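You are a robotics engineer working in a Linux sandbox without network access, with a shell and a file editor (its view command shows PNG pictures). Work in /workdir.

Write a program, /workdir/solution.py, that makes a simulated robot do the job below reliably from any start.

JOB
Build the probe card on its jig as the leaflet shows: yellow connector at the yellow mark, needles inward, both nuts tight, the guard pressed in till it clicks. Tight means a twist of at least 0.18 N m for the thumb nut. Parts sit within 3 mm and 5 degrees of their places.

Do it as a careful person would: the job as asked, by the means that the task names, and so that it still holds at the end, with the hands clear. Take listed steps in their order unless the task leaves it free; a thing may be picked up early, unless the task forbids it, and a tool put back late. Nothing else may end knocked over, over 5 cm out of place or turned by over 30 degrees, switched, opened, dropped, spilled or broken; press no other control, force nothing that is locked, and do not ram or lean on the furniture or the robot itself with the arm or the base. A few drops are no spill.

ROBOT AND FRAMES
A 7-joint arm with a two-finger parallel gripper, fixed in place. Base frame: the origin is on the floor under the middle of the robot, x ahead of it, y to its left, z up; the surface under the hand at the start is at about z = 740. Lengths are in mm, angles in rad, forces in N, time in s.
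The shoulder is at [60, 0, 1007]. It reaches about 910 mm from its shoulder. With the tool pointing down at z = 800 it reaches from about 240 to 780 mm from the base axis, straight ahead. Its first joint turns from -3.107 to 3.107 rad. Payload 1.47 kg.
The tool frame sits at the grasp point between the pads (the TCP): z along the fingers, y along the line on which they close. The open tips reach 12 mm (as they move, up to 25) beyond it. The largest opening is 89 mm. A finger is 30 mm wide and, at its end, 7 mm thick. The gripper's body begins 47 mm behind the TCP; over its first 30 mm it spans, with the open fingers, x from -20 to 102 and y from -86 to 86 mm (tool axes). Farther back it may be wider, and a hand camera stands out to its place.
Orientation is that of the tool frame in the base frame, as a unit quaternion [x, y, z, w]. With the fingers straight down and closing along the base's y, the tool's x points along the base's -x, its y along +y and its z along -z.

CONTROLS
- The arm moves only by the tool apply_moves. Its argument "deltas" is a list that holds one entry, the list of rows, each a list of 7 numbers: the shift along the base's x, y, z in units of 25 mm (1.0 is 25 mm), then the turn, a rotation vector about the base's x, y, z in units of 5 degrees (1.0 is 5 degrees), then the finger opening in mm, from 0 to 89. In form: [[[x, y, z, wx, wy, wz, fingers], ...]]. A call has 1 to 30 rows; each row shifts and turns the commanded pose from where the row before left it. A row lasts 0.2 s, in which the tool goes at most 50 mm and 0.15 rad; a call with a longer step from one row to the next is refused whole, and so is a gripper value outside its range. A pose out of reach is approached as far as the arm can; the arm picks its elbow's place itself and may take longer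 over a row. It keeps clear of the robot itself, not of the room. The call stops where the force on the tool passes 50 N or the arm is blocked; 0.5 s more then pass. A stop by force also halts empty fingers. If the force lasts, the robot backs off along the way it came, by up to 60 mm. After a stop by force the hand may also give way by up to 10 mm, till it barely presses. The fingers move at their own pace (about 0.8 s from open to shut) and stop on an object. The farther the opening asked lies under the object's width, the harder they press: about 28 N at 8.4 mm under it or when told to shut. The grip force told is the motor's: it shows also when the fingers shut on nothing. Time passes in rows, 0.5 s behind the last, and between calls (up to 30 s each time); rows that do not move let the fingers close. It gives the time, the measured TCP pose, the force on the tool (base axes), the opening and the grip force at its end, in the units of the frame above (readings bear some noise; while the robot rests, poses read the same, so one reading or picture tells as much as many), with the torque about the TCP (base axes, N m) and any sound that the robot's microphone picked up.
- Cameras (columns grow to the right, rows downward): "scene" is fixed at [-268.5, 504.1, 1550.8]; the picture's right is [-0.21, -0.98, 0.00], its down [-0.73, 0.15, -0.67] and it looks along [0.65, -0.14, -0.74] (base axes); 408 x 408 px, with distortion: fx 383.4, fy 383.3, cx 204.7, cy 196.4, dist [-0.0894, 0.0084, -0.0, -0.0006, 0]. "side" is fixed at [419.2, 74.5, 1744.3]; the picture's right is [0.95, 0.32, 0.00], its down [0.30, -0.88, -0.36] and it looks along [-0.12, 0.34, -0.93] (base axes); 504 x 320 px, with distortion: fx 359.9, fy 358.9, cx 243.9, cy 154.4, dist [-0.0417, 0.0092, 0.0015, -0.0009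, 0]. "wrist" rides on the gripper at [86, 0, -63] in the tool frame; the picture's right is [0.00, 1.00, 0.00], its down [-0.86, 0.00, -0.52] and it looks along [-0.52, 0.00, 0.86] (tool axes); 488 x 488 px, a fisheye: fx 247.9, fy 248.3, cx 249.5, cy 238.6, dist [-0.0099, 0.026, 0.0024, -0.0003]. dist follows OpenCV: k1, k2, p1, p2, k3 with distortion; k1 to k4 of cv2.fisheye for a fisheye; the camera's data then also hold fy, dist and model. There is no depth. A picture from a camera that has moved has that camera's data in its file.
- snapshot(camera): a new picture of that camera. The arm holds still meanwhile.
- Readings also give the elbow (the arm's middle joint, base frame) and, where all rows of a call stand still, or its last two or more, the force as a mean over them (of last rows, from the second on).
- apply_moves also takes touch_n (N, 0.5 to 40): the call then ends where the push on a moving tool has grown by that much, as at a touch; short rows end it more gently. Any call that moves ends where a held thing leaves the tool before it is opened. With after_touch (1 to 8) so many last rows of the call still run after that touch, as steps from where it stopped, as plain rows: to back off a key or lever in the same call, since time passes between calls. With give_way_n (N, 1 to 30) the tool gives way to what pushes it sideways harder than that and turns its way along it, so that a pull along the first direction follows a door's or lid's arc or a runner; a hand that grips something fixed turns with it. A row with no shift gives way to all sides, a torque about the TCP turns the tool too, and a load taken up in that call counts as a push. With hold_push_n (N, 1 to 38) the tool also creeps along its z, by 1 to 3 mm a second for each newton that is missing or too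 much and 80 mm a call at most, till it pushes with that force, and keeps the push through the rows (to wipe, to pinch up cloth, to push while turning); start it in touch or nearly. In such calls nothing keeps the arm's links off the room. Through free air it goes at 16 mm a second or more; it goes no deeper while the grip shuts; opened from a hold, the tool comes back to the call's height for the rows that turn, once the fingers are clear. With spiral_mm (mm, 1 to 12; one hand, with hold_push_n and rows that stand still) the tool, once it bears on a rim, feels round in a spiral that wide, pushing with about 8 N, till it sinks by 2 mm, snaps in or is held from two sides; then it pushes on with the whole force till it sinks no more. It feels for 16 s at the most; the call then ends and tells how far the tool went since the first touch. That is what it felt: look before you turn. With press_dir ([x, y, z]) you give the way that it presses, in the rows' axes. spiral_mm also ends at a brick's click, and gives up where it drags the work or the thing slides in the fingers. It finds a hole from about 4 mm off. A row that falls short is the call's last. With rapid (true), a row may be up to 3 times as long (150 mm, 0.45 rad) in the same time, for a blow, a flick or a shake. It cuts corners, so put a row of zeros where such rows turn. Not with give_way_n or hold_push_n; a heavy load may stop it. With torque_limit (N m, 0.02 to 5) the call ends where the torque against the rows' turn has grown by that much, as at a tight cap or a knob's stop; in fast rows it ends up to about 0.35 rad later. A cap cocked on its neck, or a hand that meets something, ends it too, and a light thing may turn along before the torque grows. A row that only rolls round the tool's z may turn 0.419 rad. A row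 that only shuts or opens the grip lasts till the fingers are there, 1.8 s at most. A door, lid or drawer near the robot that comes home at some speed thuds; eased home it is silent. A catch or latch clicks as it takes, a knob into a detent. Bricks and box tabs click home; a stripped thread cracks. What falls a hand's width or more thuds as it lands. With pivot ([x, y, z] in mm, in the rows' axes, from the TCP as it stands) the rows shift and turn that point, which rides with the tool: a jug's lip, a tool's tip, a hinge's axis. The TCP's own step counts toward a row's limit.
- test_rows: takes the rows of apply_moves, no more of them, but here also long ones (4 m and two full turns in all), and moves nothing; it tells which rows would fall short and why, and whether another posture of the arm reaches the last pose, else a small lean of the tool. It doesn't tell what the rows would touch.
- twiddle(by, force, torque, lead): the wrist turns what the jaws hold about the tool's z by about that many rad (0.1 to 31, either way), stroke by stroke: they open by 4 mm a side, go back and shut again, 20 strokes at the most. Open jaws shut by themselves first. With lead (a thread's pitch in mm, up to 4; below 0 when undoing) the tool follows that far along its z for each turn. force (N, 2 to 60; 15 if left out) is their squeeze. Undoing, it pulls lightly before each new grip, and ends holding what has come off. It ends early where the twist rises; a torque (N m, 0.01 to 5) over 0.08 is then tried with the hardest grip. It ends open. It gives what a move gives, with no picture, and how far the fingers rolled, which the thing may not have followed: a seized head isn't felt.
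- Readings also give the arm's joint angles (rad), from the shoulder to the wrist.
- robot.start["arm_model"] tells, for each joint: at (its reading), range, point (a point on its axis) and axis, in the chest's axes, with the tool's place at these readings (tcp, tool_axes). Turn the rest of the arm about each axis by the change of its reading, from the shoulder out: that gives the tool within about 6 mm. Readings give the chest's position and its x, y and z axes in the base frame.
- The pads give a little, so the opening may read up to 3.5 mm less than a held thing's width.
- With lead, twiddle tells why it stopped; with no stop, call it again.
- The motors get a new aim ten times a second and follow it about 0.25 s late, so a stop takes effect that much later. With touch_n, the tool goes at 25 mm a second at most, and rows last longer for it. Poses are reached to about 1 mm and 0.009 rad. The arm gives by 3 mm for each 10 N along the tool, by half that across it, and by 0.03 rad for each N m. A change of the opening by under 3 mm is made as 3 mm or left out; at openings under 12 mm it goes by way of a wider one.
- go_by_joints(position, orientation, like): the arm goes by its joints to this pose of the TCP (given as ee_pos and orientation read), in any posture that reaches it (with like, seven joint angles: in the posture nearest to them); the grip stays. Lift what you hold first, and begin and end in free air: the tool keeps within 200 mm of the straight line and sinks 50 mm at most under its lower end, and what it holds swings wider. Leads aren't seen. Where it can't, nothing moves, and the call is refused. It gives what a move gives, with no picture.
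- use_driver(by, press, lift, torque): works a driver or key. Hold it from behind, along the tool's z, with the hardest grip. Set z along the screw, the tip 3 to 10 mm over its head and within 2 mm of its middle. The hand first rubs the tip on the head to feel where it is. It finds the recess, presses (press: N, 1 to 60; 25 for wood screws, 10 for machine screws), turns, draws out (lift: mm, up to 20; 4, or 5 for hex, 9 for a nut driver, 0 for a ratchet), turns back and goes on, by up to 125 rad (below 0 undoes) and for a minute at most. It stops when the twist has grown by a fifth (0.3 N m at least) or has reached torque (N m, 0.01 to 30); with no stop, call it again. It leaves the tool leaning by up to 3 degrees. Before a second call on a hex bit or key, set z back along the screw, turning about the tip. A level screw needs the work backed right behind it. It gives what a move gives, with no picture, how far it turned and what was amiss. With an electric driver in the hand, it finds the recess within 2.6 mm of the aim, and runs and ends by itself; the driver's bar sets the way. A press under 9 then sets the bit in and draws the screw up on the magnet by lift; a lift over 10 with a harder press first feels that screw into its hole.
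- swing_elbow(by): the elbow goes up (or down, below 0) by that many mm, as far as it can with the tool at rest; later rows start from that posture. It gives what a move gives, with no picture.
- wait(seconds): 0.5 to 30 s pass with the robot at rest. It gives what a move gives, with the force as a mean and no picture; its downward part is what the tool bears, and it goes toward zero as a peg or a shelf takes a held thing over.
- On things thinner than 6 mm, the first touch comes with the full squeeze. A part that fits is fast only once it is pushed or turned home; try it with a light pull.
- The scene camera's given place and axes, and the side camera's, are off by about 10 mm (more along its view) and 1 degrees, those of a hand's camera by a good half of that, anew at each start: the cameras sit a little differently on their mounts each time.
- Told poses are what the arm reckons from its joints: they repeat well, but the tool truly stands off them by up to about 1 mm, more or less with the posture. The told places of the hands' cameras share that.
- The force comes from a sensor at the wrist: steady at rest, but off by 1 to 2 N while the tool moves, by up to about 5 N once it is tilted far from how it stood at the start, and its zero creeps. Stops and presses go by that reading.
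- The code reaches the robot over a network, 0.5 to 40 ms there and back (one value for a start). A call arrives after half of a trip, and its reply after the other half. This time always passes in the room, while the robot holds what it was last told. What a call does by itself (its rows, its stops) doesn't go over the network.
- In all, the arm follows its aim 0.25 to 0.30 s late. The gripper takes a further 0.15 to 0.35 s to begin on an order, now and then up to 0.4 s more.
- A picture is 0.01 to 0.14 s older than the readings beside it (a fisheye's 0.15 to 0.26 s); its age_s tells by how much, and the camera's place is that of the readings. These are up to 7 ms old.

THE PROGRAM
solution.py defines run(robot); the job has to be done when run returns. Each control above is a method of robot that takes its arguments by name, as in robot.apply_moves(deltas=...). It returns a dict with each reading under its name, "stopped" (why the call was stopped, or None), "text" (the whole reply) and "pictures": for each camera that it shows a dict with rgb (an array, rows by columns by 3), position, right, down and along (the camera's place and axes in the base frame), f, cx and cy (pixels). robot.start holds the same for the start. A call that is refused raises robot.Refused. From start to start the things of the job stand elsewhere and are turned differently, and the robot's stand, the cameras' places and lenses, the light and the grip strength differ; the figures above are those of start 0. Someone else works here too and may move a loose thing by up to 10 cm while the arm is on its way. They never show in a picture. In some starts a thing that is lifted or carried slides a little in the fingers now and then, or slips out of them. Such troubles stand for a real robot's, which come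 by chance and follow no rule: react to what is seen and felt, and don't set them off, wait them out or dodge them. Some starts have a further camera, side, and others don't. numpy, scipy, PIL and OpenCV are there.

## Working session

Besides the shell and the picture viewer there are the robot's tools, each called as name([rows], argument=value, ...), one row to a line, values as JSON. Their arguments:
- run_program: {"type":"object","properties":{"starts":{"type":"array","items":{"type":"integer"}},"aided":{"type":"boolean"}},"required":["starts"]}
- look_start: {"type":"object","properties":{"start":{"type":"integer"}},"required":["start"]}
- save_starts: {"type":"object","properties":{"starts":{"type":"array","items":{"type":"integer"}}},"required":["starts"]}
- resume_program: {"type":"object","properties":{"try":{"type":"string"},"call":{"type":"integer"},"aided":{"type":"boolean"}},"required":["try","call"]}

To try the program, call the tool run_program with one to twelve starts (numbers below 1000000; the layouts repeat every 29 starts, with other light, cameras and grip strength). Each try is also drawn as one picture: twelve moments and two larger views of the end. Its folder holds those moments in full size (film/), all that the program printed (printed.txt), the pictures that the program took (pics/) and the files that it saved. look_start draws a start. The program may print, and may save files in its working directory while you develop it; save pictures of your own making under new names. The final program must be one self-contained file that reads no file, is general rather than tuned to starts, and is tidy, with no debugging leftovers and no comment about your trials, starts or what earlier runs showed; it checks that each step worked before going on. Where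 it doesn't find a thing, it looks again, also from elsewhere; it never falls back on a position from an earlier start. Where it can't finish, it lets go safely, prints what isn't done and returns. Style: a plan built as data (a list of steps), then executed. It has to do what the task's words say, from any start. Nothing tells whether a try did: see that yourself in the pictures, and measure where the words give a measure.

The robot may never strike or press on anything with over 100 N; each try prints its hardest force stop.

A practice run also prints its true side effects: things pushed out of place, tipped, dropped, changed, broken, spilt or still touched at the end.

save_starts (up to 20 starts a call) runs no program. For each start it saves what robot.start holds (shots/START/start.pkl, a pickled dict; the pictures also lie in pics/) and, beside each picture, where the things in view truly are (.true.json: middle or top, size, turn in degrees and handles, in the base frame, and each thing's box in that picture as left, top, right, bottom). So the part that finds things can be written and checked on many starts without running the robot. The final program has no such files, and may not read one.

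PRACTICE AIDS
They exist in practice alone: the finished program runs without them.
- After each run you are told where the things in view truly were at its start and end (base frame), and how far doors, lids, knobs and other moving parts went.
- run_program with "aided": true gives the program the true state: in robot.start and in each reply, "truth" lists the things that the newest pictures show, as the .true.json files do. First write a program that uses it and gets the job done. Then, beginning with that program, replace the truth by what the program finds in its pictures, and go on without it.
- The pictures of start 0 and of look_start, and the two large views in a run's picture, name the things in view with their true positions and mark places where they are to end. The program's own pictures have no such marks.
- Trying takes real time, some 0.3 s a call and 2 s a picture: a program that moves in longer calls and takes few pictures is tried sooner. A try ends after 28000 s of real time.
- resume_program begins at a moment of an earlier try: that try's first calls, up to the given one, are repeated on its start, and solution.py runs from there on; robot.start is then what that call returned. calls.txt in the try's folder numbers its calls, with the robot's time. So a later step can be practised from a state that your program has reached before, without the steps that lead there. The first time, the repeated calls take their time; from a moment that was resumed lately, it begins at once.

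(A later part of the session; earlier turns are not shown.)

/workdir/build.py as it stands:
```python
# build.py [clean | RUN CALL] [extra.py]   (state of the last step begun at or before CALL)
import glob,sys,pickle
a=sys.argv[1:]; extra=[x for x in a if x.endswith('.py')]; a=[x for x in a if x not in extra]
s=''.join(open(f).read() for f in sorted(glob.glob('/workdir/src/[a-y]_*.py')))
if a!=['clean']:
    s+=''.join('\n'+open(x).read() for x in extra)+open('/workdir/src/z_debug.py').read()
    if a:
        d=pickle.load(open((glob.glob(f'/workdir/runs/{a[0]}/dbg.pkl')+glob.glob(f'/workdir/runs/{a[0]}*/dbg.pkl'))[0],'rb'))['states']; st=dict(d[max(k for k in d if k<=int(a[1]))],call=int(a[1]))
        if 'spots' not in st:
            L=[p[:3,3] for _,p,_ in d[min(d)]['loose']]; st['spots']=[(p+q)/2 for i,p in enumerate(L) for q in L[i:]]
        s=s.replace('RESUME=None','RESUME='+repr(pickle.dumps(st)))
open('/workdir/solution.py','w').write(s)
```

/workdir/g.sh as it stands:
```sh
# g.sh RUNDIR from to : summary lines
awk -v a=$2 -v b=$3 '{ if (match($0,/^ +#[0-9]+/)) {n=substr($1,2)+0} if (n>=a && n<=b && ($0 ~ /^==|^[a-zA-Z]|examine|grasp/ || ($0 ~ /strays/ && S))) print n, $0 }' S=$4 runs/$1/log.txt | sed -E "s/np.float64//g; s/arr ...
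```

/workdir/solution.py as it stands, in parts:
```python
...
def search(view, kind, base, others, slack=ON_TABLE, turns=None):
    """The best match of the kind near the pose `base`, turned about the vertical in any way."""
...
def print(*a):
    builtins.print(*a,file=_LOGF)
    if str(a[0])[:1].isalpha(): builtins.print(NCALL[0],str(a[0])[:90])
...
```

```bash
cd /workdir && bash g.sh 032_start103 170 420 | grep -v backed | cut -c1-170 | head -40
```

```text
171 clamp ring onto the studs: the clamp ring is not where it was seen
190 examine 17.0s (clamp ring, (0.8), ([540.3, 373.2, 753.1, 111.2 , -8.1, -1.0]), tilt, 8, elev, (0.0), "TRUE [-0.4 0.6 -0.3] {yaw: 111.0, tilt: 8, z: [739.0, 776.0]}")
192 grasp clamp ring [-28.8 -28.8 26.5 -45. 0. 180. ] twist -32 tilt 8 strain 0.0
212 examine 22.8s (red probe, (0.8), ([ 496.6, 454.1, 760.0, -112.9, -0.1, 47.5]), tilt, 48, elev, (16.3), "TRUE [ 0.7 -0.5 0.5] {yaw: -112.0, tilt: 48, z: [756.0, 776.0]
214 grasp red probe [ 10. 18.4 25.8 -180. 0. -132.4] twist -21 tilt 0 strain 0.1
225 examine 17.0s (red probe, (0.8), ([215.0, 546.4, 740.1, 168.8, -0.5 , -0.3]), tilt, 1, elev, (0.0), "TRUE [ 1.3 0.4 -0.0] {yaw: 169.0, tilt: 0, z: [740.0, 758.0]}")
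232 examine 26.5s (white probe, (0.8), ([522.1, 453.2, 760.9, -67.2, -0.3, -59.3]), tilt, 59, elev, (16.6), "TRUE [-0.4 0.0 -0.8] {yaw: -67.0, tilt: 60, z: [757.0, 774.0]
234 grasp white probe [ 4. -19.7 20.7 180. 0. 120.6] twist -69 tilt 0 strain 2.4
246 examine 19.4s (white probe, (0.8), ([290.9, 439.5, 745. , -31.9, -0.1, -83.5 ]), tilt, 84, elev, (0.0), "TRUE [-0.6 0.9 -0.7] {yaw: -33.0, tilt: 90, z: [740.0, 750.0]
248 grasp white probe [-12.2 -26.1 11.9 155.1 2.7 95.8] twist -84 tilt 25 strain 3.2
260 examine 23.6s (white probe, (0.8), ([308.5, 424.7, 755.0, -98.5, 88.9, 16.0]), tilt, 89, elev, (0.0), "TRUE [ 0.6 -0.4 1.0] {yaw: -115.0, tilt: 90, z: [740.0, 793.0]}
262 grasp white probe [-15. 0.0 9. -0.2 90. 0. ] twist -6 tilt 1 strain 0.0
274 examine 29.2s (white probe, (0.8), ([286.5, 448.7, 755.0, -60.1, 89.4, -27.1]), tilt, 90, elev, (0.0), "TRUE [ 0.5 -0.4 -0.9 ] {yaw: -33.0, tilt: 90, z: [740.0, 793.0
276 grasp white probe [-21.9 -0.0 25.8 0.2 -65. 180. ] twist 93 tilt 25 strain 2.8
287 examine 20.0s (white probe, (0.8), ([303.6, 414.8 , 740.1, -25.7 , -0.5, -0.3]), tilt, 1, elev, (0.0), "TRUE [ 0.1 -0.9 -0.0] {yaw: -26.0, tilt: 0, z: [740.0, 758.0]}
287 == red probe 4 after call 288 t=704.4
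289 grasp red probe [ -0. 0. 32.5 -180. 0. -180. ] twist 85 tilt 1 strain 0.0
300 == white probe 4 after call 301 t=735.9
302 grasp white probe [ 0. 0. 32.5 180. 0. 180. ] twist -95 tilt 1 strain 0.0
313 == clamp ring onto the studs after call 314 t=756.6
315 grasp clamp ring [-20.4 35.3 26.5 30. 0. 180. ] twist -53 tilt 0 strain 1.7
328 == thumb nut 1 after call 329 t=795.9
330 grasp thumb nut [ 0. 0. 30.5 60. 0. 180. ] twist 3 tilt 0 strain 0.0
343 == thumb nut 2 after call 344 t=975.4
345 grasp thumb nut [ -0. 0. 30.5 30. 0. 180. ] twist 4 tilt 0 strain 0.0
358 == guard into the ring after call 359 t=1156.4
360 grasp guard [ -0. 0. 39. 45. 0. 180.] twist -1 tilt 0 strain 0.0
375 END calls 375 pics 53 real 1070s
```

```bash
cd /workdir && cp -r src tmp/src_032 && python3 build.py clean && wc solution.py && awk 'length>120{print FILENAME":"FNR": "length}' solution.py; python3 -m pyflakes solution.py 2>&1 | head; python3 - <<'E'
import ast,re
s=open('/workdir/solution.py').read(); t=ast.parse(s)
names=set()
for n in ast.walk(t):
    if isinstance(n,(ast.FunctionDef,ast.ClassDef)): names.add(n.name)
    if isinstance(n,ast.Name) and isinstance(n.ctx,ast.Store): names.add(n.id)
    if isinstance(n,ast.arg): names.add(n.arg)
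    if isinstance(n,(ast.Import,ast.ImportFrom)): names|={a.asname or a.name for a in n.names}
print([n for n in sorted(names) if len(re.findall(r'\b'+re.escape(n)+r'\b',s))<2])
print([l for l in s.splitlines() if re.search(r'truth|debug|start \d|pickle|open\(|trial run|TODO',l)])
E
tail -5 solution.py; grep -n "^$" solution.py | awk -F: 'p2==$1-2&&p==$1-1{print "3 blanks at",$1}{p2=p;p=$1}'
```

```text
 1268  7575 62432 solution.py
python3.13: No module named pyflakes
['run']
[]
        job.execute()
    except (Setback, robot.Refused) as setback:
        print(f"Stopped: {setback}. Not done: {', '.join(step.title for step in job.to_do)}.")
    with suppress(Setback, robot.Refused):
        job.withdraw(TABLE + 200)
```

run_program(starts=[106,107,108,109,110,111,112,113,114,124,130,132], aided=false)

```text
start 106: the program ran to its end; ended at 840 s after 254 calls; force stops 0; side effects: none; picture: runs/033_start106/film.png
truly, at the start (base frame, mm): probe board middle [421.0, 505.0, 751.0], turned -46.0 degrees; red probe middle [395.0, 336.0, 749.0], turned -151.0 degrees; white probe middle [540.0, 144.0, 749.0], turned 43.0 degrees; red probe middle [300.0, 442.0, 749.0], turned 63.0 degrees; white probe middle [607.0, 109.0, 749.0], turned -119.0 degrees; red probe middle [259.0, 393.0, 749.0], turned -45.0 degrees; white probe middle [628.0, 70.0, 749.0], turned 62.0 degrees; red probe middle [271.0, 483.0, 749.0], turned -121.0 degrees; white probe middle [668.0, 22.0, 749.0], turned 77.0 degrees; clamp ring middle [733.0, 199.0, 744.0], turned 77.0 degrees; thumb nut middle [391.0, 268.0, 747.0], turned 53.0 degrees; thumb nut middle [540.0, 212.0, 747.0], turned 80.0 degrees; needle guard middle [474.0, 248.0, 753.0], turned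 -45.0 degrees; squeegee middle [187.0, 583.0, 756.0], turned -45.0 degrees; paste pot middle [297.0, 622.0, 758.0], turned -45.0 degrees; right swing clamp middle [154.0, 731.0, 803.0], turned to 0.0 degrees (shut 0.0, open 90.0)
truly, at the end (base frame, mm): probe board middle [585.0, 359.0, 765.0], turned -45.0 degrees; red probe middle [609.0, 342.0, 766.0], turned -22.0 degrees; white probe middle [592.0, 324.0, 766.0], turned -67.0 degrees; red probe middle [568.0, 325.0, 766.0], turned -112.0 degrees; white probe middle [568.0, 383.0, 766.0], turned 112.0 degrees; red probe middle [592.0, 383.0, 766.0], turned 68.0 degrees; white probe middle [609.0, 367.0, 766.0], turned 23.0 degrees; white probe middle [551.0, 342.0, 766.0], turned -158.0 degrees; clamp ring middle [580.0, 354.0, 780.0], turned 135.0 degrees; thumb nut middle [523.0, 410.0, 790.0], turned 29.0 degrees; thumb nut middle [636.0, 297.0, 790.0], turned 64.0 degrees; needle guard middle [580.0, 354.0, 790.0], turned -32.0 degrees; probe card leaflet middle [827.0, 471.0, 873.0], turned -33.0 degrees; paste pot middle [297.0, 622.0, 758.0], turned -45.0 degrees
truly, parts that move: right swing clamp turns from 0 (shut) to 90 (open) degrees: 0 at the start, 0 to 0 on the way, 0 at the end
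board onto the studs: the board is not where it was seen
clamp ring onto the studs: the part has slipped out of the fingers

start 107: the program ran to its end; ended at 1101 s after 352 calls; force stops 0; side effects: none; picture: runs/033_start107/film.png
truly, at the start (base frame, mm): probe board middle [344.0, 565.0, 751.0], turned 23.0 degrees; red probe middle [256.0, 311.0, 749.0], turned -65.0 degrees; white probe middle [464.0, 160.0, 749.0], turned -110.0 degrees; red probe middle [219.0, 416.0, 749.0], turned 62.0 degrees; white probe middle [522.0, 196.0, 749.0], turned -52.0 degrees; red probe middle [184.0, 375.0, 749.0], turned 145.0 degrees; white probe middle [541.0, 95.0, 749.0], turned 139.0 degrees; red probe middle [152.0, 486.0, 749.0], turned 60.0 degrees; white probe middle [592.0, 116.0, 749.0], turned -61.0 degrees; clamp ring middle [656.0, 243.0, 744.0], turned 33.0 degrees; thumb nut middle [336.0, 366.0, 747.0], turned 120.0 degrees; thumb nut middle [441.0, 262.0, 747.0], turned 53.0 degrees; needle guard middle [346.0, 257.0, 753.0], turned -52.0 degrees
truly, at the end (base frame, mm): probe board middle [479.0, 393.0, 765.0], turned -45.0 degrees; red probe middle [445.0, 400.0, 766.0], turned 157.0 degrees; white probe middle [462.0, 417.0, 766.0], turned 113.0 degrees; red probe middle [486.0, 417.0, 766.0], turned 68.0 degrees; white probe middle [445.0, 376.0, 766.0], turned -158.0 degrees; red probe middle [503.0, 376.0, 766.0], turned -22.0 degrees; white probe middle [486.0, 359.0, 766.0], turned -67.0 degrees; red probe middle [462.0, 359.0, 766.0], turned -112.0 degrees; white probe middle [503.0, 400.0, 766.0], turned 22.0 degrees; clamp ring middle [474.0, 389.0, 780.0], turned -45.0 degrees; thumb nut middle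 [417.0, 446.0, 790.0], turned 72.0 degrees; thumb nut middle [530.0, 332.0, 790.0], turned 9.0 degrees; needle guard middle [474.0, 389.0, 790.0], turned -40.0 degrees; probe card leaflet middle [674.0, 591.0, 873.0], turned -39.0 degrees; paste pot middle [191.0, 658.0, 758.0], turned -45.0 degrees
red probe 2: the part has slipped out of the fingers
red probe 4: the part has slipped out of the fingers

start 108: the program ran to its end; ended at 906 s after 243 calls; force stops 0; side effects: none; picture: runs/033_start108/film.png
truly, at the start (base frame, mm): probe board middle [183.0, 618.0, 751.0], turned 48.0 degrees; red probe middle [185.0, 382.0, 749.0], turned 152.0 degrees; white probe middle [409.0, 204.0, 749.0], turned -22.0 degrees; red probe middle [203.0, 439.0, 749.0], turned -6.0 degrees; white probe middle [350.0, 243.0, 749.0], turned -28.0 degrees; red probe middle [96.0, 445.0, 749.0], turned 1.0 degrees; white probe middle [505.0, 150.0, 749.0], turned 11.0 degrees; red probe middle [47.0, 514.0, 749.0], turned 13.0 degrees; white probe middle [441.0, 86.0, 749.0], turned -129.0 degrees; clamp ring middle [629.0, 318.0, 744.0], turned -134.0 degrees; thumb nut middle [242.0, 392.0, 747.0], turned -21.0 degrees; thumb nut middle [314.0, 299.0, 747.0], turned -127.0 degrees; needle guard middle [223.0, 273.0, 753.0], turned 135.0 degrees; squeegee middle [-25.0, 654.0, 756.0], turned -45.0 degrees; paste pot middle [85.0, 693.0, 758.0], turned -45.0 degrees; blank substrate middle [25.0, 753.0, 745.0], turned -45.0 degrees
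truly, at the end (base frame, mm): probe board middle [372.0, 429.0, 765.0], turned -45.0 degrees; red probe middle [380.0, 453.0, 766.0], turned 68.0 degrees; white probe middle [338.0, 411.0, 766.0], turned -158.0 degrees; red probe middle [356.0, 394.0, 766.0], turned -112.0 degrees; white probe middle [397.0, 435.0, 766.0], turned 22.0 degrees; red probe middle [397.0, 412.0, 766.0], turned -23.0 degrees; white probe middle [356.0, 453.0, 766.0], turned 112.0 degrees; white probe middle [379.0, 395.0, 766.0], turned -68.0 degrees; clamp ring middle [368.0, 424.0, 780.0], turned 135.0 degrees; thumb nut middle [424.0, 368.0, 790.0], turned -63.0 degrees; thumb nut middle [311.0, 481.0, 791.0], turned -125.0 degrees; needle guard middle [368.0, 424.0, 790.0], turned 117.0 degrees; probe card leaflet middle [515.0, 678.0, 873.0], turned -60.0 degrees; paste pot middle [85.0, 693.0, 758.0], turned -45.0 degrees
thumb nut 1: the part has slipped out of the fingers

start 109: the program ran to its end; ended at 839 s after 233 calls; force stops 0; side effects: none; picture: runs/033_start109/film.png
truly, at the start (base frame, mm): probe board middle [419.0, 615.0, 751.0], turned 136.0 degrees; red probe middle [411.0, 417.0, 749.0], turned 43.0 degrees; white probe middle [667.0, 214.0, 749.0], turned 50.0 degrees; red probe middle [328.0, 452.0, 749.0], turned -49.0 degrees; white probe middle [718.0, 166.0, 749.0], turned 96.0 degrees; red probe middle [288.0, 559.0, 749.0], turned -86.0 degrees; white probe middle [581.0, 266.0, 749.0], turned 130.0 degrees; red probe middle [262.0, 481.0, 749.0], turned 25.0 degrees; white probe middle [659.0, 127.0, 749.0], turned 92.0 degrees; clamp ring middle [791.0, 330.0, 744.0], turned -60.0 degrees; thumb nut middle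 [452.0, 391.0, 747.0], turned -118.0 degrees; thumb nut middle [514.0, 196.0, 747.0], turned -93.0 degrees; needle guard middle [479.0, 293.0, 753.0], turned -48.0 degrees; squeegee middle [187.0, 654.0, 756.0], turned -45.0 degrees; paste pot middle [297.0, 693.0, 758.0], turned -45.0 degrees
truly, at the end (base frame, mm): probe board middle [585.0, 429.0, 765.0], turned -45.0 degrees; red probe middle [593.0, 453.0, 766.0], turned 67.0 degrees; white probe middle [610.0, 436.0, 766.0], turned 22.0 degrees; red probe middle [610.0, 413.0, 766.0], turned -23.0 degrees; white probe middle [551.0, 413.0, 766.0], turned -158.0 degrees; red probe middle [551.0, 436.0, 766.0], turned 157.0 degrees; white probe middle [568.0, 454.0, 766.0], turned 112.0 degrees; red probe middle [568.0, 395.0, 766.0], turned -113.0 degrees; white probe middle [593.0, 395.0, 766.0], turned -69.0 degrees; clamp ring middle [580.0, 423.0, 780.0], turned -45.0 degrees; thumb nut middle [523.0, 481.0, 790.0], turned -138.0 degrees; thumb nut middle [636.0, 368.0, 790.0], turned -115.0 degrees; needle guard middle [580.0, 423.0, 790.0], turned -35.0 degrees; probe card leaflet middle [801.0, 625.0, 873.0], turned -40.0 degrees; paste pot middle [297.0, 693.0, 758.0], turned -45.0 degrees
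truly, parts that move: right swing clamp turns from 0 (shut) to 90 (open) degrees: 0 at the start, 0 to 0 on the way, 0 at the end

start 110: the program ran to its end; ended at 812 s after 244 calls; force stops 0; side effects: none; picture: runs/033_start110/film.png
truly, at the start (base frame, mm): probe board middle [329.0, 723.0, 751.0], turned -80.0 degrees; red probe middle [299.0, 503.0, 749.0], turned -55.0 degrees; white probe middle [466.0, 310.0, 749.0], turned 45.0 degrees; red probe middle [253.0, 554.0, 749.0], turned -51.0 degrees; white probe middle [471.0, 252.0, 749.0], turned -125.0 degrees; red probe middle [183.0, 623.0, 749.0], turned 13.0 degrees; white probe middle [498.0, 224.0, 749.0], turned 60.0 degrees; red probe middle [115.0, 608.0, 749.0], turned 161.0 degrees; white probe middle [558.0, 198.0, 749.0], turned -46.0 degrees; clamp ring middle [605.0, 354.0, 744.0], turned 165.0 degrees; thumb nut middle [279.0, 451.0, 747.0], turned 98.0 degrees; thumb nut middle [425.0, 327.0, 747.0], turned -88.0 degrees; needle guard middle [379.0, 406.0, 753.0], turned -55.0 degrees
truly, at the end (base frame, mm): probe board middle [479.0, 536.0, 765.0], turned -45.0 degrees; red probe middle [503.0, 519.0, 766.0], turned -22.0 degrees; white probe middle [462.0, 560.0, 766.0], turned 113.0 degrees; red probe middle [486.0, 560.0, 766.0], turned 68.0 degrees; white probe middle [445.0, 519.0, 766.0], turned -157.0 degrees; red probe middle [462.0, 501.0, 766.0], turned -113.0 degrees; white probe middle [487.0, 501.0, 766.0], turned -67.0 degrees; red probe middle [445.0, 543.0, 766.0], turned 157.0 degrees; white probe middle [504.0, 543.0, 766.0], turned 22.0 degrees; clamp ring middle [474.0, 531.0, 780.0], turned 135.0 degrees; thumb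 nut middle [417.0, 587.0, 790.0], turned 45.0 degrees; thumb nut middle [530.0, 474.0, 790.0], turned -107.0 degrees; needle guard middle [474.0, 531.0, 790.0], turned -42.0 degrees; probe card leaflet middle [613.0, 802.0, 873.0], turned -49.0 degrees; paste pot middle [191.0, 799.0, 758.0], turned -45.0 degrees
red probe 4: the part has slipped out of the fingers

start 111: the program ran to its end; ended at 1038 s after 283 calls; force stops 0; side effects: none; picture: runs/033_start111/film.png
truly, at the start (base frame, mm): probe board middle [368.0, 661.0, 751.0], turned 141.0 degrees; red probe middle [345.0, 380.0, 749.0], turned 127.0 degrees; white probe middle [498.0, 342.0, 749.0], turned -24.0 degrees; red probe middle [353.0, 478.0, 749.0], turned 34.0 degrees; white probe middle [484.0, 282.0, 749.0], turned -82.0 degrees; red probe middle [231.0, 608.0, 749.0], turned -7.0 degrees; white probe middle [595.0, 220.0, 749.0], turned 52.0 degrees; red probe middle [219.0, 541.0, 749.0], turned -33.0 degrees; white probe middle [505.0, 237.0, 749.0], turned -136.0 degrees; clamp ring middle [656.0, 397.0, 744.0], turned -129.0 degrees; thumb nut middle [312.0, 503.0, 747.0], turned -90.0 degrees; thumb nut middle [437.0, 316.0, 747.0], turned 29.0 degrees; needle guard middle [408.0, 413.0, 753.0], turned -43.0 degrees
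truly, at the end (base frame, mm): probe board middle [514.0, 499.0, 765.0], turned -45.0 degrees; red probe middle [538.0, 482.0, 766.0], turned -23.0 degrees; white probe middle [480.0, 482.0, 766.0], turned -158.0 degrees; red probe middle [522.0, 523.0, 766.0], turned 68.0 degrees; white probe middle [538.0, 507.0, 766.0], turned 22.0 degrees; red probe middle [497.0, 465.0, 766.0], turned -112.0 degrees; white probe middle [521.0, 465.0, 766.0], turned -67.0 degrees; red probe middle [480.0, 507.0, 766.0], turned 157.0 degrees; white probe middle [497.0, 523.0, 766.0], turned 113.0 degrees; clamp ring middle [510.0, 494.0, 780.0], turned -46.0 degrees; thumb nut middle [452.0, 552.0, 791.0], turned -130.0 degrees; thumb nut middle [566.0, 439.0, 790.0], turned -14.0 degrees; needle guard middle [510.0, 494.0, 790.0], turned -30.0 degrees; probe card leaflet middle [695.0, 677.0, 873.0], turned -42.0 degrees; paste pot middle [226.0, 764.0, 758.0], turned -45.0 degrees
board onto the studs: the board hangs askew
board onto the studs: the arm was stopped on its way (it fell short)

start 112: the program ran to its end; ended at 752 s after 212 calls; force stops 0; side effects: none; picture: runs/033_start112/film.png
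truly, at the start (base frame, mm): probe board middle [291.0, 657.0, 751.0], turned 45.0 degrees; red probe middle [229.0, 439.0, 749.0], turned 121.0 degrees; white probe middle [322.0, 247.0, 749.0], turned 76.0 degrees; red probe middle [147.0, 490.0, 749.0], turned -139.0 degrees; white probe middle [392.0, 276.0, 749.0], turned 69.0 degrees; red probe middle [173.0, 559.0, 749.0], turned 40.0 degrees; white probe middle [494.0, 269.0, 749.0], turned -63.0 degrees; red probe middle [124.0, 588.0, 749.0], turned -26.0 degrees; white probe middle [541.0, 201.0, 749.0], turned -42.0 degrees; clamp ring middle [607.0, 342.0, 744.0], turned 44.0 degrees; thumb nut middle [237.0, 510.0, 747.0], turned 19.0 degrees; thumb nut middle [352.0, 310.0, 747.0], turned 124.0 degrees; needle guard middle [268.0, 343.0, 753.0], turned -34.0 degrees
truly, at the end (base frame, mm): probe board middle [408.0, 465.0, 765.0], turned -45.0 degrees; red probe middle [432.0, 448.0, 766.0], turned -23.0 degrees; white probe middle [414.0, 430.0, 766.0], turned -68.0 degrees; red probe middle [373.0, 472.0, 766.0], turned 157.0 degrees; white probe middle [432.0, 472.0, 766.0], turned 22.0 degrees; red probe middle [415.0, 489.0, 766.0], turned 67.0 degrees; white probe middle [391.0, 489.0, 766.0], turned 113.0 degrees; red probe middle [390.0, 431.0, 766.0], turned -113.0 degrees; white probe middle [373.0, 448.0, 766.0], turned -158.0 degrees; clamp ring middle [403.0, 460.0, 780.0], turned -45.0 degrees; thumb nut middle [346.0, 516.0, 790.0], turned -26.0 degrees; thumb nut middle [460.0, 403.0, 790.0], turned 82.0 degrees; needle guard middle [403.0, 460.0, 790.0], turned -52.0 degrees; probe card leaflet middle [624.0, 646.0, 873.0], turned -39.0 degrees; paste pot middle [120.0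, 728.0, 758.0], turned -45.0 degrees

start 113: the program ran to its end; ended at 791 s after 210 calls; force stops 0; side effects: none; picture: runs/033_start113/film.png
truly, at the start (base frame, mm): probe board middle [434.0, 483.0, 751.0], turned -140.0 degrees; red probe middle [355.0, 319.0, 749.0], turned 46.0 degrees; white probe middle [532.0, 122.0, 749.0], turned -59.0 degrees; red probe middle [385.0, 307.0, 749.0], turned 41.0 degrees; white probe middle [465.0, 93.0, 749.0], turned -163.0 degrees; red probe middle [326.0, 390.0, 749.0], turned 128.0 degrees; white probe middle [518.0, 27.0, 749.0], turned 140.0 degrees; red probe middle [255.0, 462.0, 749.0], turned 41.0 degrees; white probe middle [625.0, 1.0, 749.0], turned -10.0 degrees; clamp ring middle [689.0, 175.0, 744.0], turned 82.0 degrees; thumb nut middle [350.0, 238.0, 747.0], turned 52.0 degrees; thumb nut middle [397.0, 153.0, 747.0], turned 156.0 degrees; needle guard middle [443.0, 215.0, 753.0], turned -50.0 degrees
truly, at the end (base frame, mm): probe board middle [549.0, 323.0, 765.0], turned -45.0 degrees; red probe middle [515.0, 330.0, 766.0], turned 157.0 degrees; white probe middle [574.0, 330.0, 766.0], turned 23.0 degrees; red probe middle [556.0, 347.0, 766.0], turned 68.0 degrees; white probe middle [515.0, 305.0, 766.0], turned -158.0 degrees; red probe middle [532.0, 288.0, 766.0], turned -114.0 degrees; white probe middle [532.0, 347.0, 766.0], turned 113.0 degrees; red probe middle [573.0, 306.0, 766.0], turned -22.0 degrees; white probe middle [557.0, 288.0, 766.0], turned -67.0 degrees; clamp ring middle [545.0, 319.0, 780.0], turned 135.0 degrees; thumb nut middle [488.0, 375.0, 791.0], turned 37.0 degrees; thumb nut middle [601.0, 262.0, 791.0], turned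 139.0 degrees; needle guard middle [545.0, 319.0, 790.0], turned -37.0 degrees; probe card leaflet middle [685.0, 588.0, 873.0], turned -36.0 degrees; paste pot middle [262.0, 587.0, 758.0], turned -45.0 degrees

start 114: the program ran to its end; ended at 710 s after 208 calls; force stops 0; side effects: none; picture: runs/033_start114/film.png
truly, at the start (base frame, mm): probe board middle [381.0, 738.0, 751.0], turned -148.0 degrees; red probe middle [325.0, 444.0, 749.0], turned -69.0 degrees; white probe middle [494.0, 244.0, 749.0], turned -96.0 degrees; red probe middle [193.0, 491.0, 749.0], turned -119.0 degrees; white probe middle [372.0, 238.0, 749.0], turned -51.0 degrees; red probe middle [230.0, 440.0, 749.0], turned -6.0 degrees; white probe middle [555.0, 210.0, 749.0], turned 34.0 degrees; red probe middle [201.0, 616.0, 749.0], turned -162.0 degrees; white probe middle [509.0, 149.0, 749.0], turned 125.0 degrees; clamp ring middle [638.0, 343.0, 744.0], turned -49.0 degrees; thumb nut middle [308.0, 384.0, 747.0], turned -17.0 degrees; thumb nut middle [424.0, 262.0, 747.0], turned 135.0 degrees; needle guard middle [378.0, 331.0, 753.0], turned -127.0 degrees; squeegee middle [81.0, 689.0, 756.0], turned -45.0 degrees; paste pot middle [191.0, 728.0, 758.0], turned -45.0 degrees; blank substrate middle [131.0, 788.0, 745.0], turned -45.0 degrees
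truly, at the end (base frame, mm): probe board middle [479.0, 464.0, 765.0], turned -45.0 degrees; red probe middle [503.0, 447.0, 766.0], turned -23.0 degrees; white probe middle [487.0, 430.0, 766.0], turned -67.0 degrees; red probe middle [463.0, 430.0, 766.0], turned -112.0 degrees; white probe middle [445.0, 447.0, 766.0], turned -157.0 degrees; red probe middle [486.0, 488.0, 766.0], turned 68.0 degrees; white probe middle [503.0, 472.0, 766.0], turned 23.0 degrees; red probe middle [445.0, 471.0, 766.0], turned 157.0 degrees; white probe middle [462.0, 488.0, 766.0], turned 113.0 degrees; clamp ring middle [474.0, 459.0, 780.0], turned -45.0 degrees; thumb nut middle [417.0, 516.0, 790.0], turned -64.0 degrees; thumb nut middle [530.0, 403.0, 790.0], turned 117.0 degrees; needle guard middle [474.0, 459.0, 790.0], turned -114.0 degrees; probe card leaflet middle [729.0, 614.0, 873.0], turned -54.0 degrees; paste pot middle [191.0, 728.0, 758.0], turned -45.0 degrees

start 124: the program ran to its end; ended at 722 s after 208 calls; force stops 0; side effects: none; picture: runs/033_start124/film.png
truly, at the start (base frame, mm): probe board middle [373.0, 639.0, 751.0], turned 39.0 degrees; red probe middle [314.0, 482.0, 749.0], turned -114.0 degrees; white probe middle [448.0, 262.0, 749.0], turned -126.0 degrees; red probe middle [285.0, 519.0, 749.0], turned 49.0 degrees; white probe middle [598.0, 293.0, 749.0], turned 129.0 degrees; red probe middle [209.0, 512.0, 749.0], turned 52.0 degrees; white probe middle [546.0, 252.0, 749.0], turned 16.0 degrees; red probe middle [147.0, 578.0, 749.0], turned -78.0 degrees; white probe middle [611.0, 165.0, 749.0], turned -103.0 degrees; clamp ring middle [685.0, 399.0, 744.0], turned -133.0 degrees;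 thumb nut middle [444.0, 427.0, 747.0], turned 26.0 degrees; thumb nut middle [503.0, 321.0, 747.0], turned -148.0 degrees; needle guard middle [365.0, 365.0, 753.0], turned -72.0 degrees
truly, at the end (base frame, mm): probe board middle [514.0, 499.0, 765.0], turned -45.0 degrees; red probe middle [538.0, 482.0, 766.0], turned -22.0 degrees; white probe middle [480.0, 482.0, 766.0], turned -158.0 degrees; red probe middle [522.0, 524.0, 766.0], turned 67.0 degrees; white probe middle [497.0, 523.0, 766.0], turned 112.0 degrees; red probe middle [497.0, 465.0, 766.0], turned -113.0 degrees; white probe middle [538.0, 507.0, 766.0], turned 23.0 degrees; red probe middle [480.0, 507.0, 766.0], turned 158.0 degrees; white probe middle [521.0, 465.0, 766.0], turned -68.0 degrees; clamp ring middle [509.0, 495.0, 780.0], turned 135.0 degrees; thumb nut middle [453.0, 552.0, 790.0], turned 13.0 degrees; thumb nut middle [566.0, 438.0, 790.0], turned -164.0 degrees; needle guard middle [509.0, 495.0, 790.0], turned -60.0 degrees; probe card leaflet middle [688.0, 738.0, 873.0], turned -38.0 degrees; paste pot middle [226.0, 764.0, 758.0], turned -45.0 degrees

start 130: the program ran to its end; ended at 752 s after 212 calls; force stops 0; side effects: none; picture: runs/033_start130/film.png
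truly, at the start (base frame, mm): probe board middle [368.0, 681.0, 751.0], turned 74.0 degrees; red probe middle [287.0, 502.0, 749.0], turned -99.0 degrees; white probe middle [490.0, 274.0, 749.0], turned 65.0 degrees; red probe middle [199.0, 527.0, 749.0], turned -101.0 degrees; white probe middle [532.0, 192.0, 749.0], turned 16.0 degrees; red probe middle [239.0, 585.0, 749.0], turned -104.0 degrees; white probe middle [611.0, 239.0, 749.0], turned 118.0 degrees; red probe middle [156.0, 585.0, 749.0], turned -101.0 degrees; white probe middle [614.0, 166.0, 749.0], turned 38.0 degrees; clamp ring middle [655.0, 398.0, 744.0], turned -163.0 degrees; thumb nut middle [324.0, 412.0, 747.0], turned 77.0 degrees; thumb nut middle [554.0, 268.0, 747.0], turned 20.0 degrees; needle guard middle [424.0, 316.0, 753.0], turned -50.0 degrees
truly, at the end (base frame, mm): probe board middle [515.0, 500.0, 765.0], turned -45.0 degrees; red probe middle [539.0, 483.0, 766.0], turned -22.0 degrees; white probe middle [481.0, 483.0, 766.0], turned -156.0 degrees; red probe middle [498.0, 465.0, 766.0], turned -112.0 degrees; white probe middle [497.0, 524.0, 766.0], turned 113.0 degrees; red probe middle [522.0, 524.0, 766.0], turned 68.0 degrees; white probe middle [539.0, 507.0, 766.0], turned 22.0 degrees; red probe middle [481.0, 507.0, 766.0], turned 158.0 degrees; white probe middle [522.0, 465.0, 766.0], turned -68.0 degrees; clamp ring middle [510.0, 495.0, 780.0], turned -45.0 degrees; thumb nut middle [566.0, 439.0, 790.0], turned 33.0 degrees; thumb nut middle [452.0, 552.0, 790.0], turned 0.0 degrees; needle guard middle [510.0, 495.0, 790.0], turned -37.0 degrees; probe card leaflet middle [658.0, 730.0, 873.0], turned -42.0 degrees; paste pot middle [226.0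, 764.0, 758.0], turned -45.0 degrees

start 132: the program ran to its end; ended at 788 s after 230 calls; force stops 0; side effects: none; picture: runs/033_start132/film.png
truly, at the start (base frame, mm): probe board middle [379.0, 704.0, 751.0], turned 141.0 degrees; red probe middle [284.0, 437.0, 749.0], turned 34.0 degrees; white probe middle [539.0, 280.0, 749.0], turned 139.0 degrees; red probe middle [292.0, 589.0, 749.0], turned 53.0 degrees; white probe middle [511.0, 212.0, 749.0], turned 90.0 degrees; red probe middle [237.0, 537.0, 749.0], turned -37.0 degrees; white probe middle [711.0, 280.0, 749.0], turned -177.0 degrees; red probe middle [173.0, 583.0, 749.0], turned -70.0 degrees; white probe middle [635.0, 203.0, 749.0], turned 178.0 degrees; clamp ring middle [658.0, 371.0, 744.0], turned 38.0 degrees; thumb nut middle [347.0, 526.0, 747.0], turned -7.0 degrees; thumb nut middle [426.0, 256.0, 747.0], turned 40.0 degrees; needle guard middle [416.0, 370.0, 753.0], turned -49.0 degrees
truly, at the end (base frame, mm): probe board middle [514.0, 500.0, 765.0], turned -45.0 degrees; red probe middle [521.0, 524.0, 766.0], turned 67.0 degrees; white probe middle [538.0, 507.0, 766.0], turned 22.0 degrees; red probe middle [497.0, 466.0, 766.0], turned -113.0 degrees; white probe middle [521.0, 466.0, 766.0], turned -68.0 degrees; red probe middle [538.0, 483.0, 766.0], turned -23.0 degrees; white probe middle [479.0, 483.0, 766.0], turned -157.0 degrees; red probe middle [480.0, 507.0, 766.0], turned 157.0 degrees; white probe middle [497.0, 525.0, 766.0], turned 112.0 degrees; clamp ring middle [508.0, 496.0, 780.0], turned 135.0 degrees; thumb nut middle [566.0, 439.0, 790.0], turned -52.0 degrees; thumb nut middle [452.0, 552.0, 790.0],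 turned 20.0 degrees; needle guard middle [508.0, 496.0, 790.0], turned -35.0 degrees; probe card leaflet middle [777.0, 633.0, 873.0], turned -52.0 degrees; paste pot middle [226.0, 764.0, 758.0], turned -45.0 degrees
```

```bash
cd /workdir && cp solution.py tmp/solution_033.py && ls runs/033_start106 runs/033_start106/film && ls runs/033_start106/pics | wc -l && head -5 runs/033_start106/calls.txt && grep -n -i "twiddle" runs/033_start106/calls.txt | cut -c1-300
```

```text
runs/033_start106:
calls.txt
film
film.png
pics
printed.txt
solution.py

runs/033_start106/film:
00_0s.png
01_32s.png
02_67s.png
03_91s.png
04_116s.png
05_153s.png
06_206s.png
07_263s.png
08_346s.png
09_407s.png
10_604s.png
11_840s.png
142
1 9.7 s go_by_joints
2 11.1 s apply_moves
3 11.1 s snapshot
4 13.3 s apply_moves
5 13.3 s snapshot
219:219 509.7 s twiddle
220:220 570.4 s twiddle
221:221 604.4 s twiddle
234:234 686.0 s twiddle
235:235 746.9 s twiddle
236:236 814.5 s twiddle
```

View /workdir/runs/033_start106/film.png

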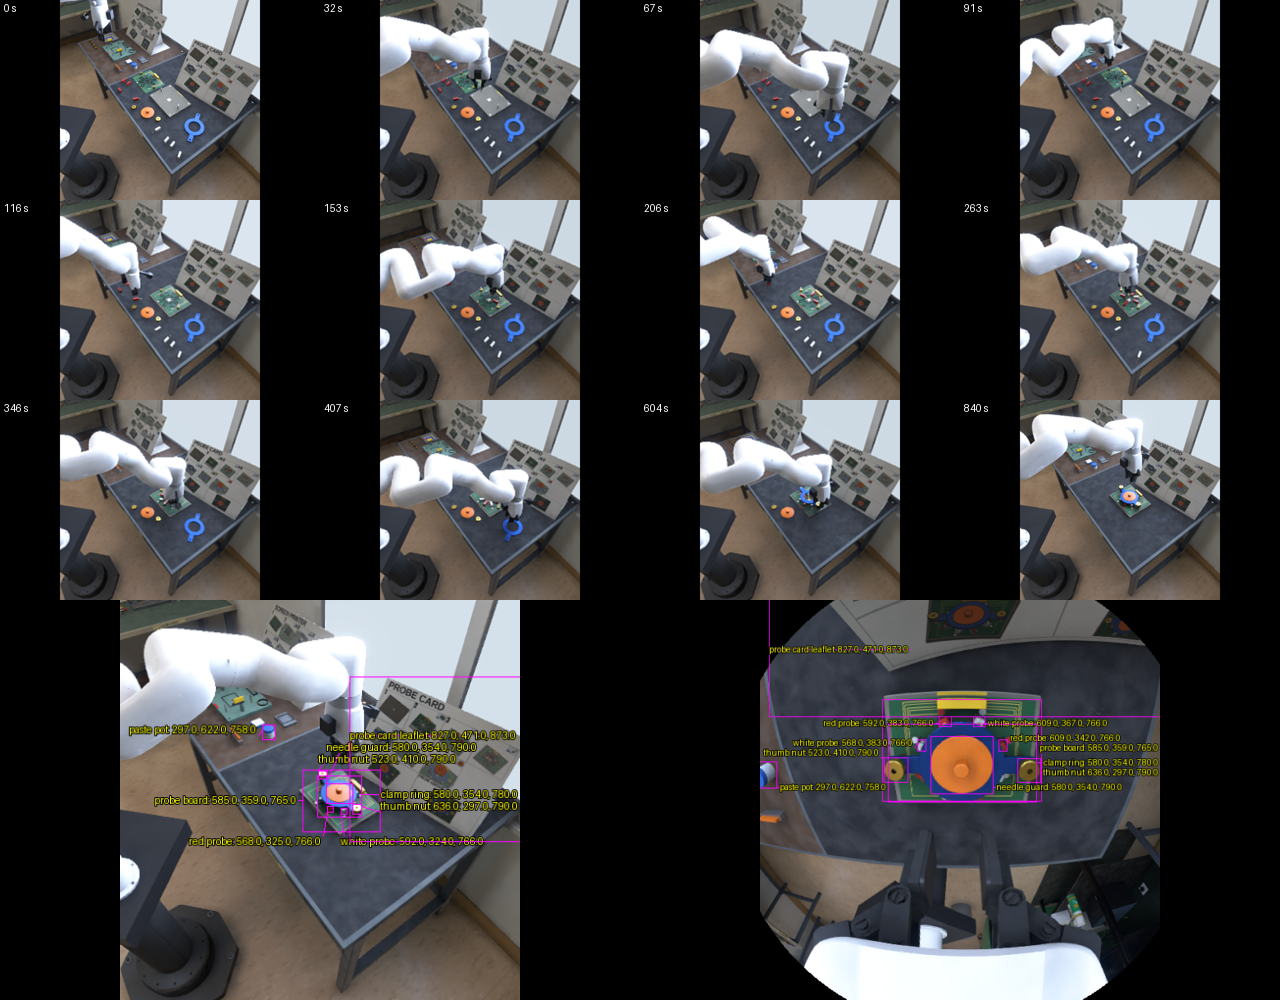

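```bash
cd /workdir && for s in 106 108 111; do ls runs/033_start$s/pics | grep png | tail -12 | tr '\n' ' '; echo; done; python3 - <<'E'
import glob,cv2,numpy as np
rows=[]
for s in (106,108):
    f=sorted(glob.glob(f'/workdir/runs/033_start{s}/pics/*wrist.png'))
    ims=[cv2.resize(cv2.imread(x)[60:340,110:390],None,fx=1.5,fy=1.5,interpolation=cv2.INTER_CUBIC) for x in (f[-7],f[-4],f[-1])]
    rows.append(np.hstack(ims))
cv2.imwrite('/workdir/tmp/chk.png',np.vstack(rows))
E
```

```text
234_wrist.png 236_wrist.png 243_wrist.png 245_wrist.png 250_wrist.png 261_wrist.png 263_wrist.png 268_wrist.png 279_wrist.png 281_wrist.png 286_wrist.png 294_wrist.png 
225_wrist.png 227_wrist.png 229_wrist.png 231_wrist.png 237_wrist.png 250_wrist.png 252_wrist.png 257_wrist.png 268_wrist.png 270_wrist.png 275_wrist.png 283_wrist.png 
262_wrist.png 264_wrist.png 272_wrist.png 274_wrist.png 279_wrist.png 292_wrist.png 294_wrist.png 299_wrist.png 310_wrist.png 312_wrist.png 317_wrist.png 325_wrist.png 
```

View /workdir/tmp/chk.png

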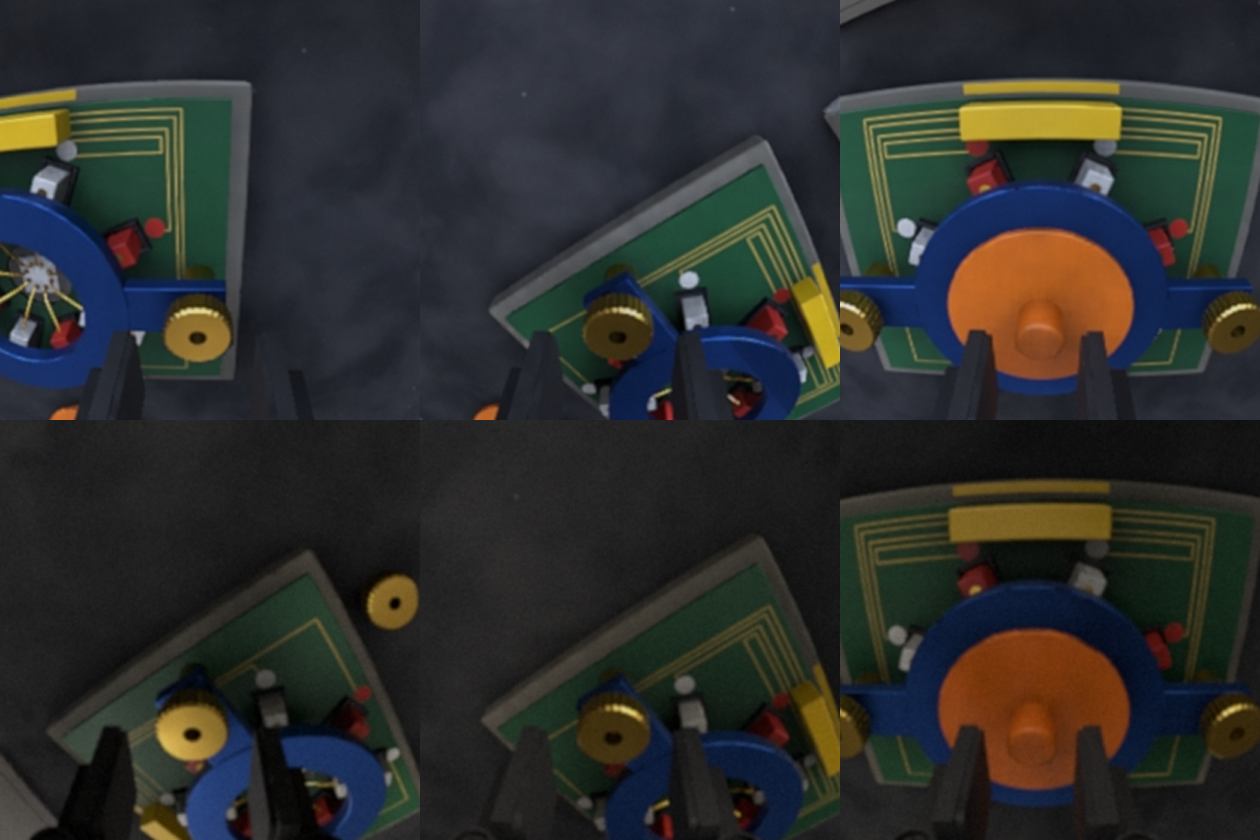

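```bash
cd /workdir && python3 - <<'E'
import glob,cv2,numpy as np
rows=[]
for s,ks in ((106,(-10,-11)),(108,(-17,-18,-19,-20,-21,-22,-23,-24,-25,-26,-27,-28))):
    f=sorted(glob.glob(f'/workdir/runs/033_start{s}/pics/*wrist.png'))
    print(s,[x[-13:-10] for x in f[-30:]])
f=sorted(glob.glob(f'/workdir/runs/033_start106/pics/*wrist.png'))
g=sorted(glob.glob(f'/workdir/runs/033_start108/pics/*wrist.png'))
ims=[cv2.putText(cv2.resize(cv2.imread(x)[60:400,80:420],(210,210),interpolation=cv2.INTER_AREA),x[-22:-19]+':'+x[-13:-10],(2,14),0,.5,(0,255,255),1) for x in f[-15:-9]+g[-27:-15]]
cv2.imwrite('/workdir/tmp/chk.png',np.vstack([np.hstack(ims[i:i+6]) for i in (0,6,12)]))
E
```

```text
106 ['166', '168', '175', '183', '185', '190', '197', '199', '208', '210', '212', '214', '216', '219', '221', '223', '225', '227', '234', '236', '243', '245', '250', '261', '263', '268', '279', '281', '286', '294']
108 ['152', '154', '161', '168', '170', '172', '178', '184', '186', '194', '201', '203', '212', '214', '216', '218', '220', '222', '225', '227', '229', '231', '237', '250', '252', '257', '268', '270', '275', '283']
```

View /workdir/tmp/chk.png

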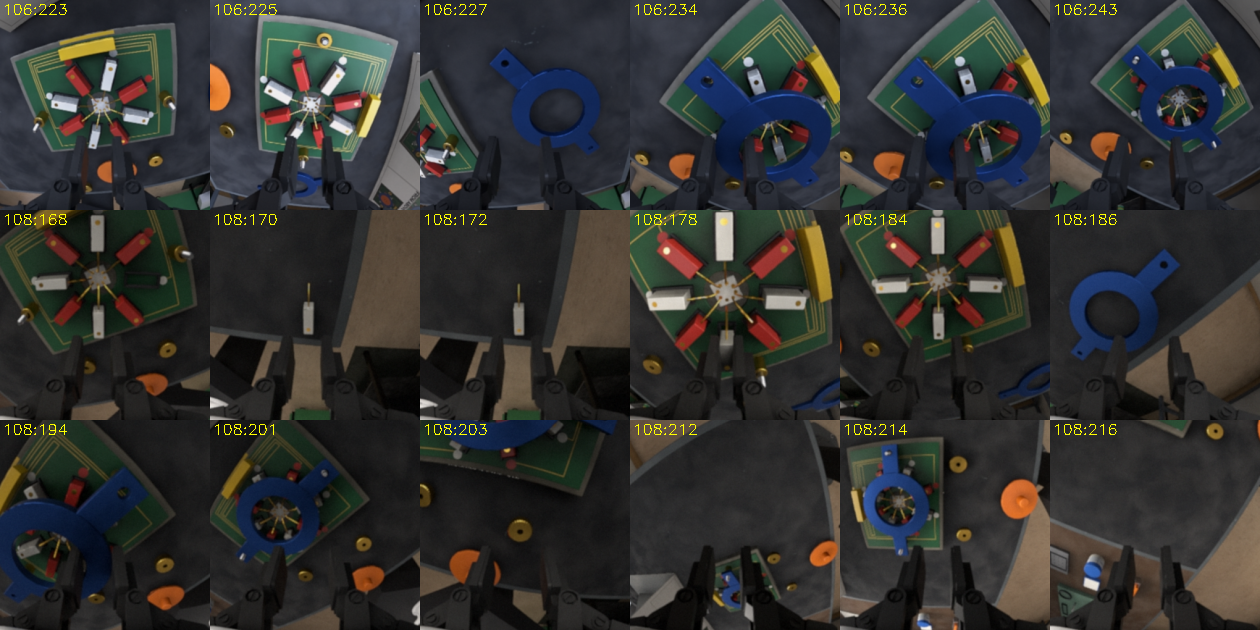

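```bash
cd /workdir && python3 - <<'E'
import glob,cv2,numpy as np
g=sorted(glob.glob(f'/workdir/runs/033_start111/pics/*wrist.png'))
print([x[-13:-10] for x in g[:70]])
ims=[cv2.putText(cv2.resize(cv2.imread(x),(210,210),interpolation=cv2.INTER_AREA),x[-13:-10],(2,14),0,.5,(0,255,255),1) for x in g[17:47]]
cv2.imwrite('/workdir/tmp/chk.png',np.vstack([np.hstack(ims[i:i+6]) for i in range(0,30,6)]))
E
sed -n 36,100p runs/033_start111/calls.txt | awk '{printf "%s:%s:%s ", $1,$2,substr($4,1,4)}'
```

```text
['000', '004', '006', '009', '011', '014', '016', '019', '021', '024', '026', '029', '032', '041', '052', '055', '057', '060', '062', '064', '067', '084', '086', '088', '091', '093', '095', '098', '100', '102', '106', '108', '110', '113', '118', '125', '127', '134', '136', '144', '146', '152', '158', '160', '167', '174', '177', '182', '191', '193', '199', '208', '210', '216', '223', '225', '230', '239', '241', '247', '254', '256', '262', '264', '272', '274', '279', '292', '294', '299']
36:91.6:appl 37:93.0:appl 38:94.3:appl 39:98.3:appl 40:98.3:snap 41:101.0:appl 42:101.0:snap 43:103.6:appl 44:103.6:snap 45:108.0:appl 46:108.0:snap 47:110.8:appl 48:110.8:snap 49:113.3:appl 50:113.3:snap 51:120.9:appl 52:120.9:snap 53:122.8:appl 54:124.4:appl 55:125.9:appl 56:132.5:appl 57:139.1:appl 58:139.8:appl 59:141.2:appl 60:147.8:appl 61:150.4:appl 62:151.8:appl 63:152.5:appl 64:155.7:appl 65:155.7:snap 66:158.2:appl 67:158.2:snap 68:160.8:appl 69:160.8:snap 70:165.2:appl 71:165.2:snap 72:167.8:appl 73:167.8:snap 74:170.5:appl 75:170.5:snap 76:183.2:appl 77:183.2:snap 78:187.1:appl 79:187.1:snap 80:191.1:appl 81:191.1:snap 82:211.0:appl 83:212.2:appl 84:212.2:snap 85:216.2:appl 86:216.2:snap 87:220.2:appl 88:220.2:snap 89:242.0:appl 90:242.0:snap 91:243.6:appl 92:245.1:appl 93:246.5:appl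 94:250.2:appl 95:250.2:snap 96:251.4:appl 97:256.4:appl 98:257.3:appl 99:259.1:appl 100:261.1:appl 
```

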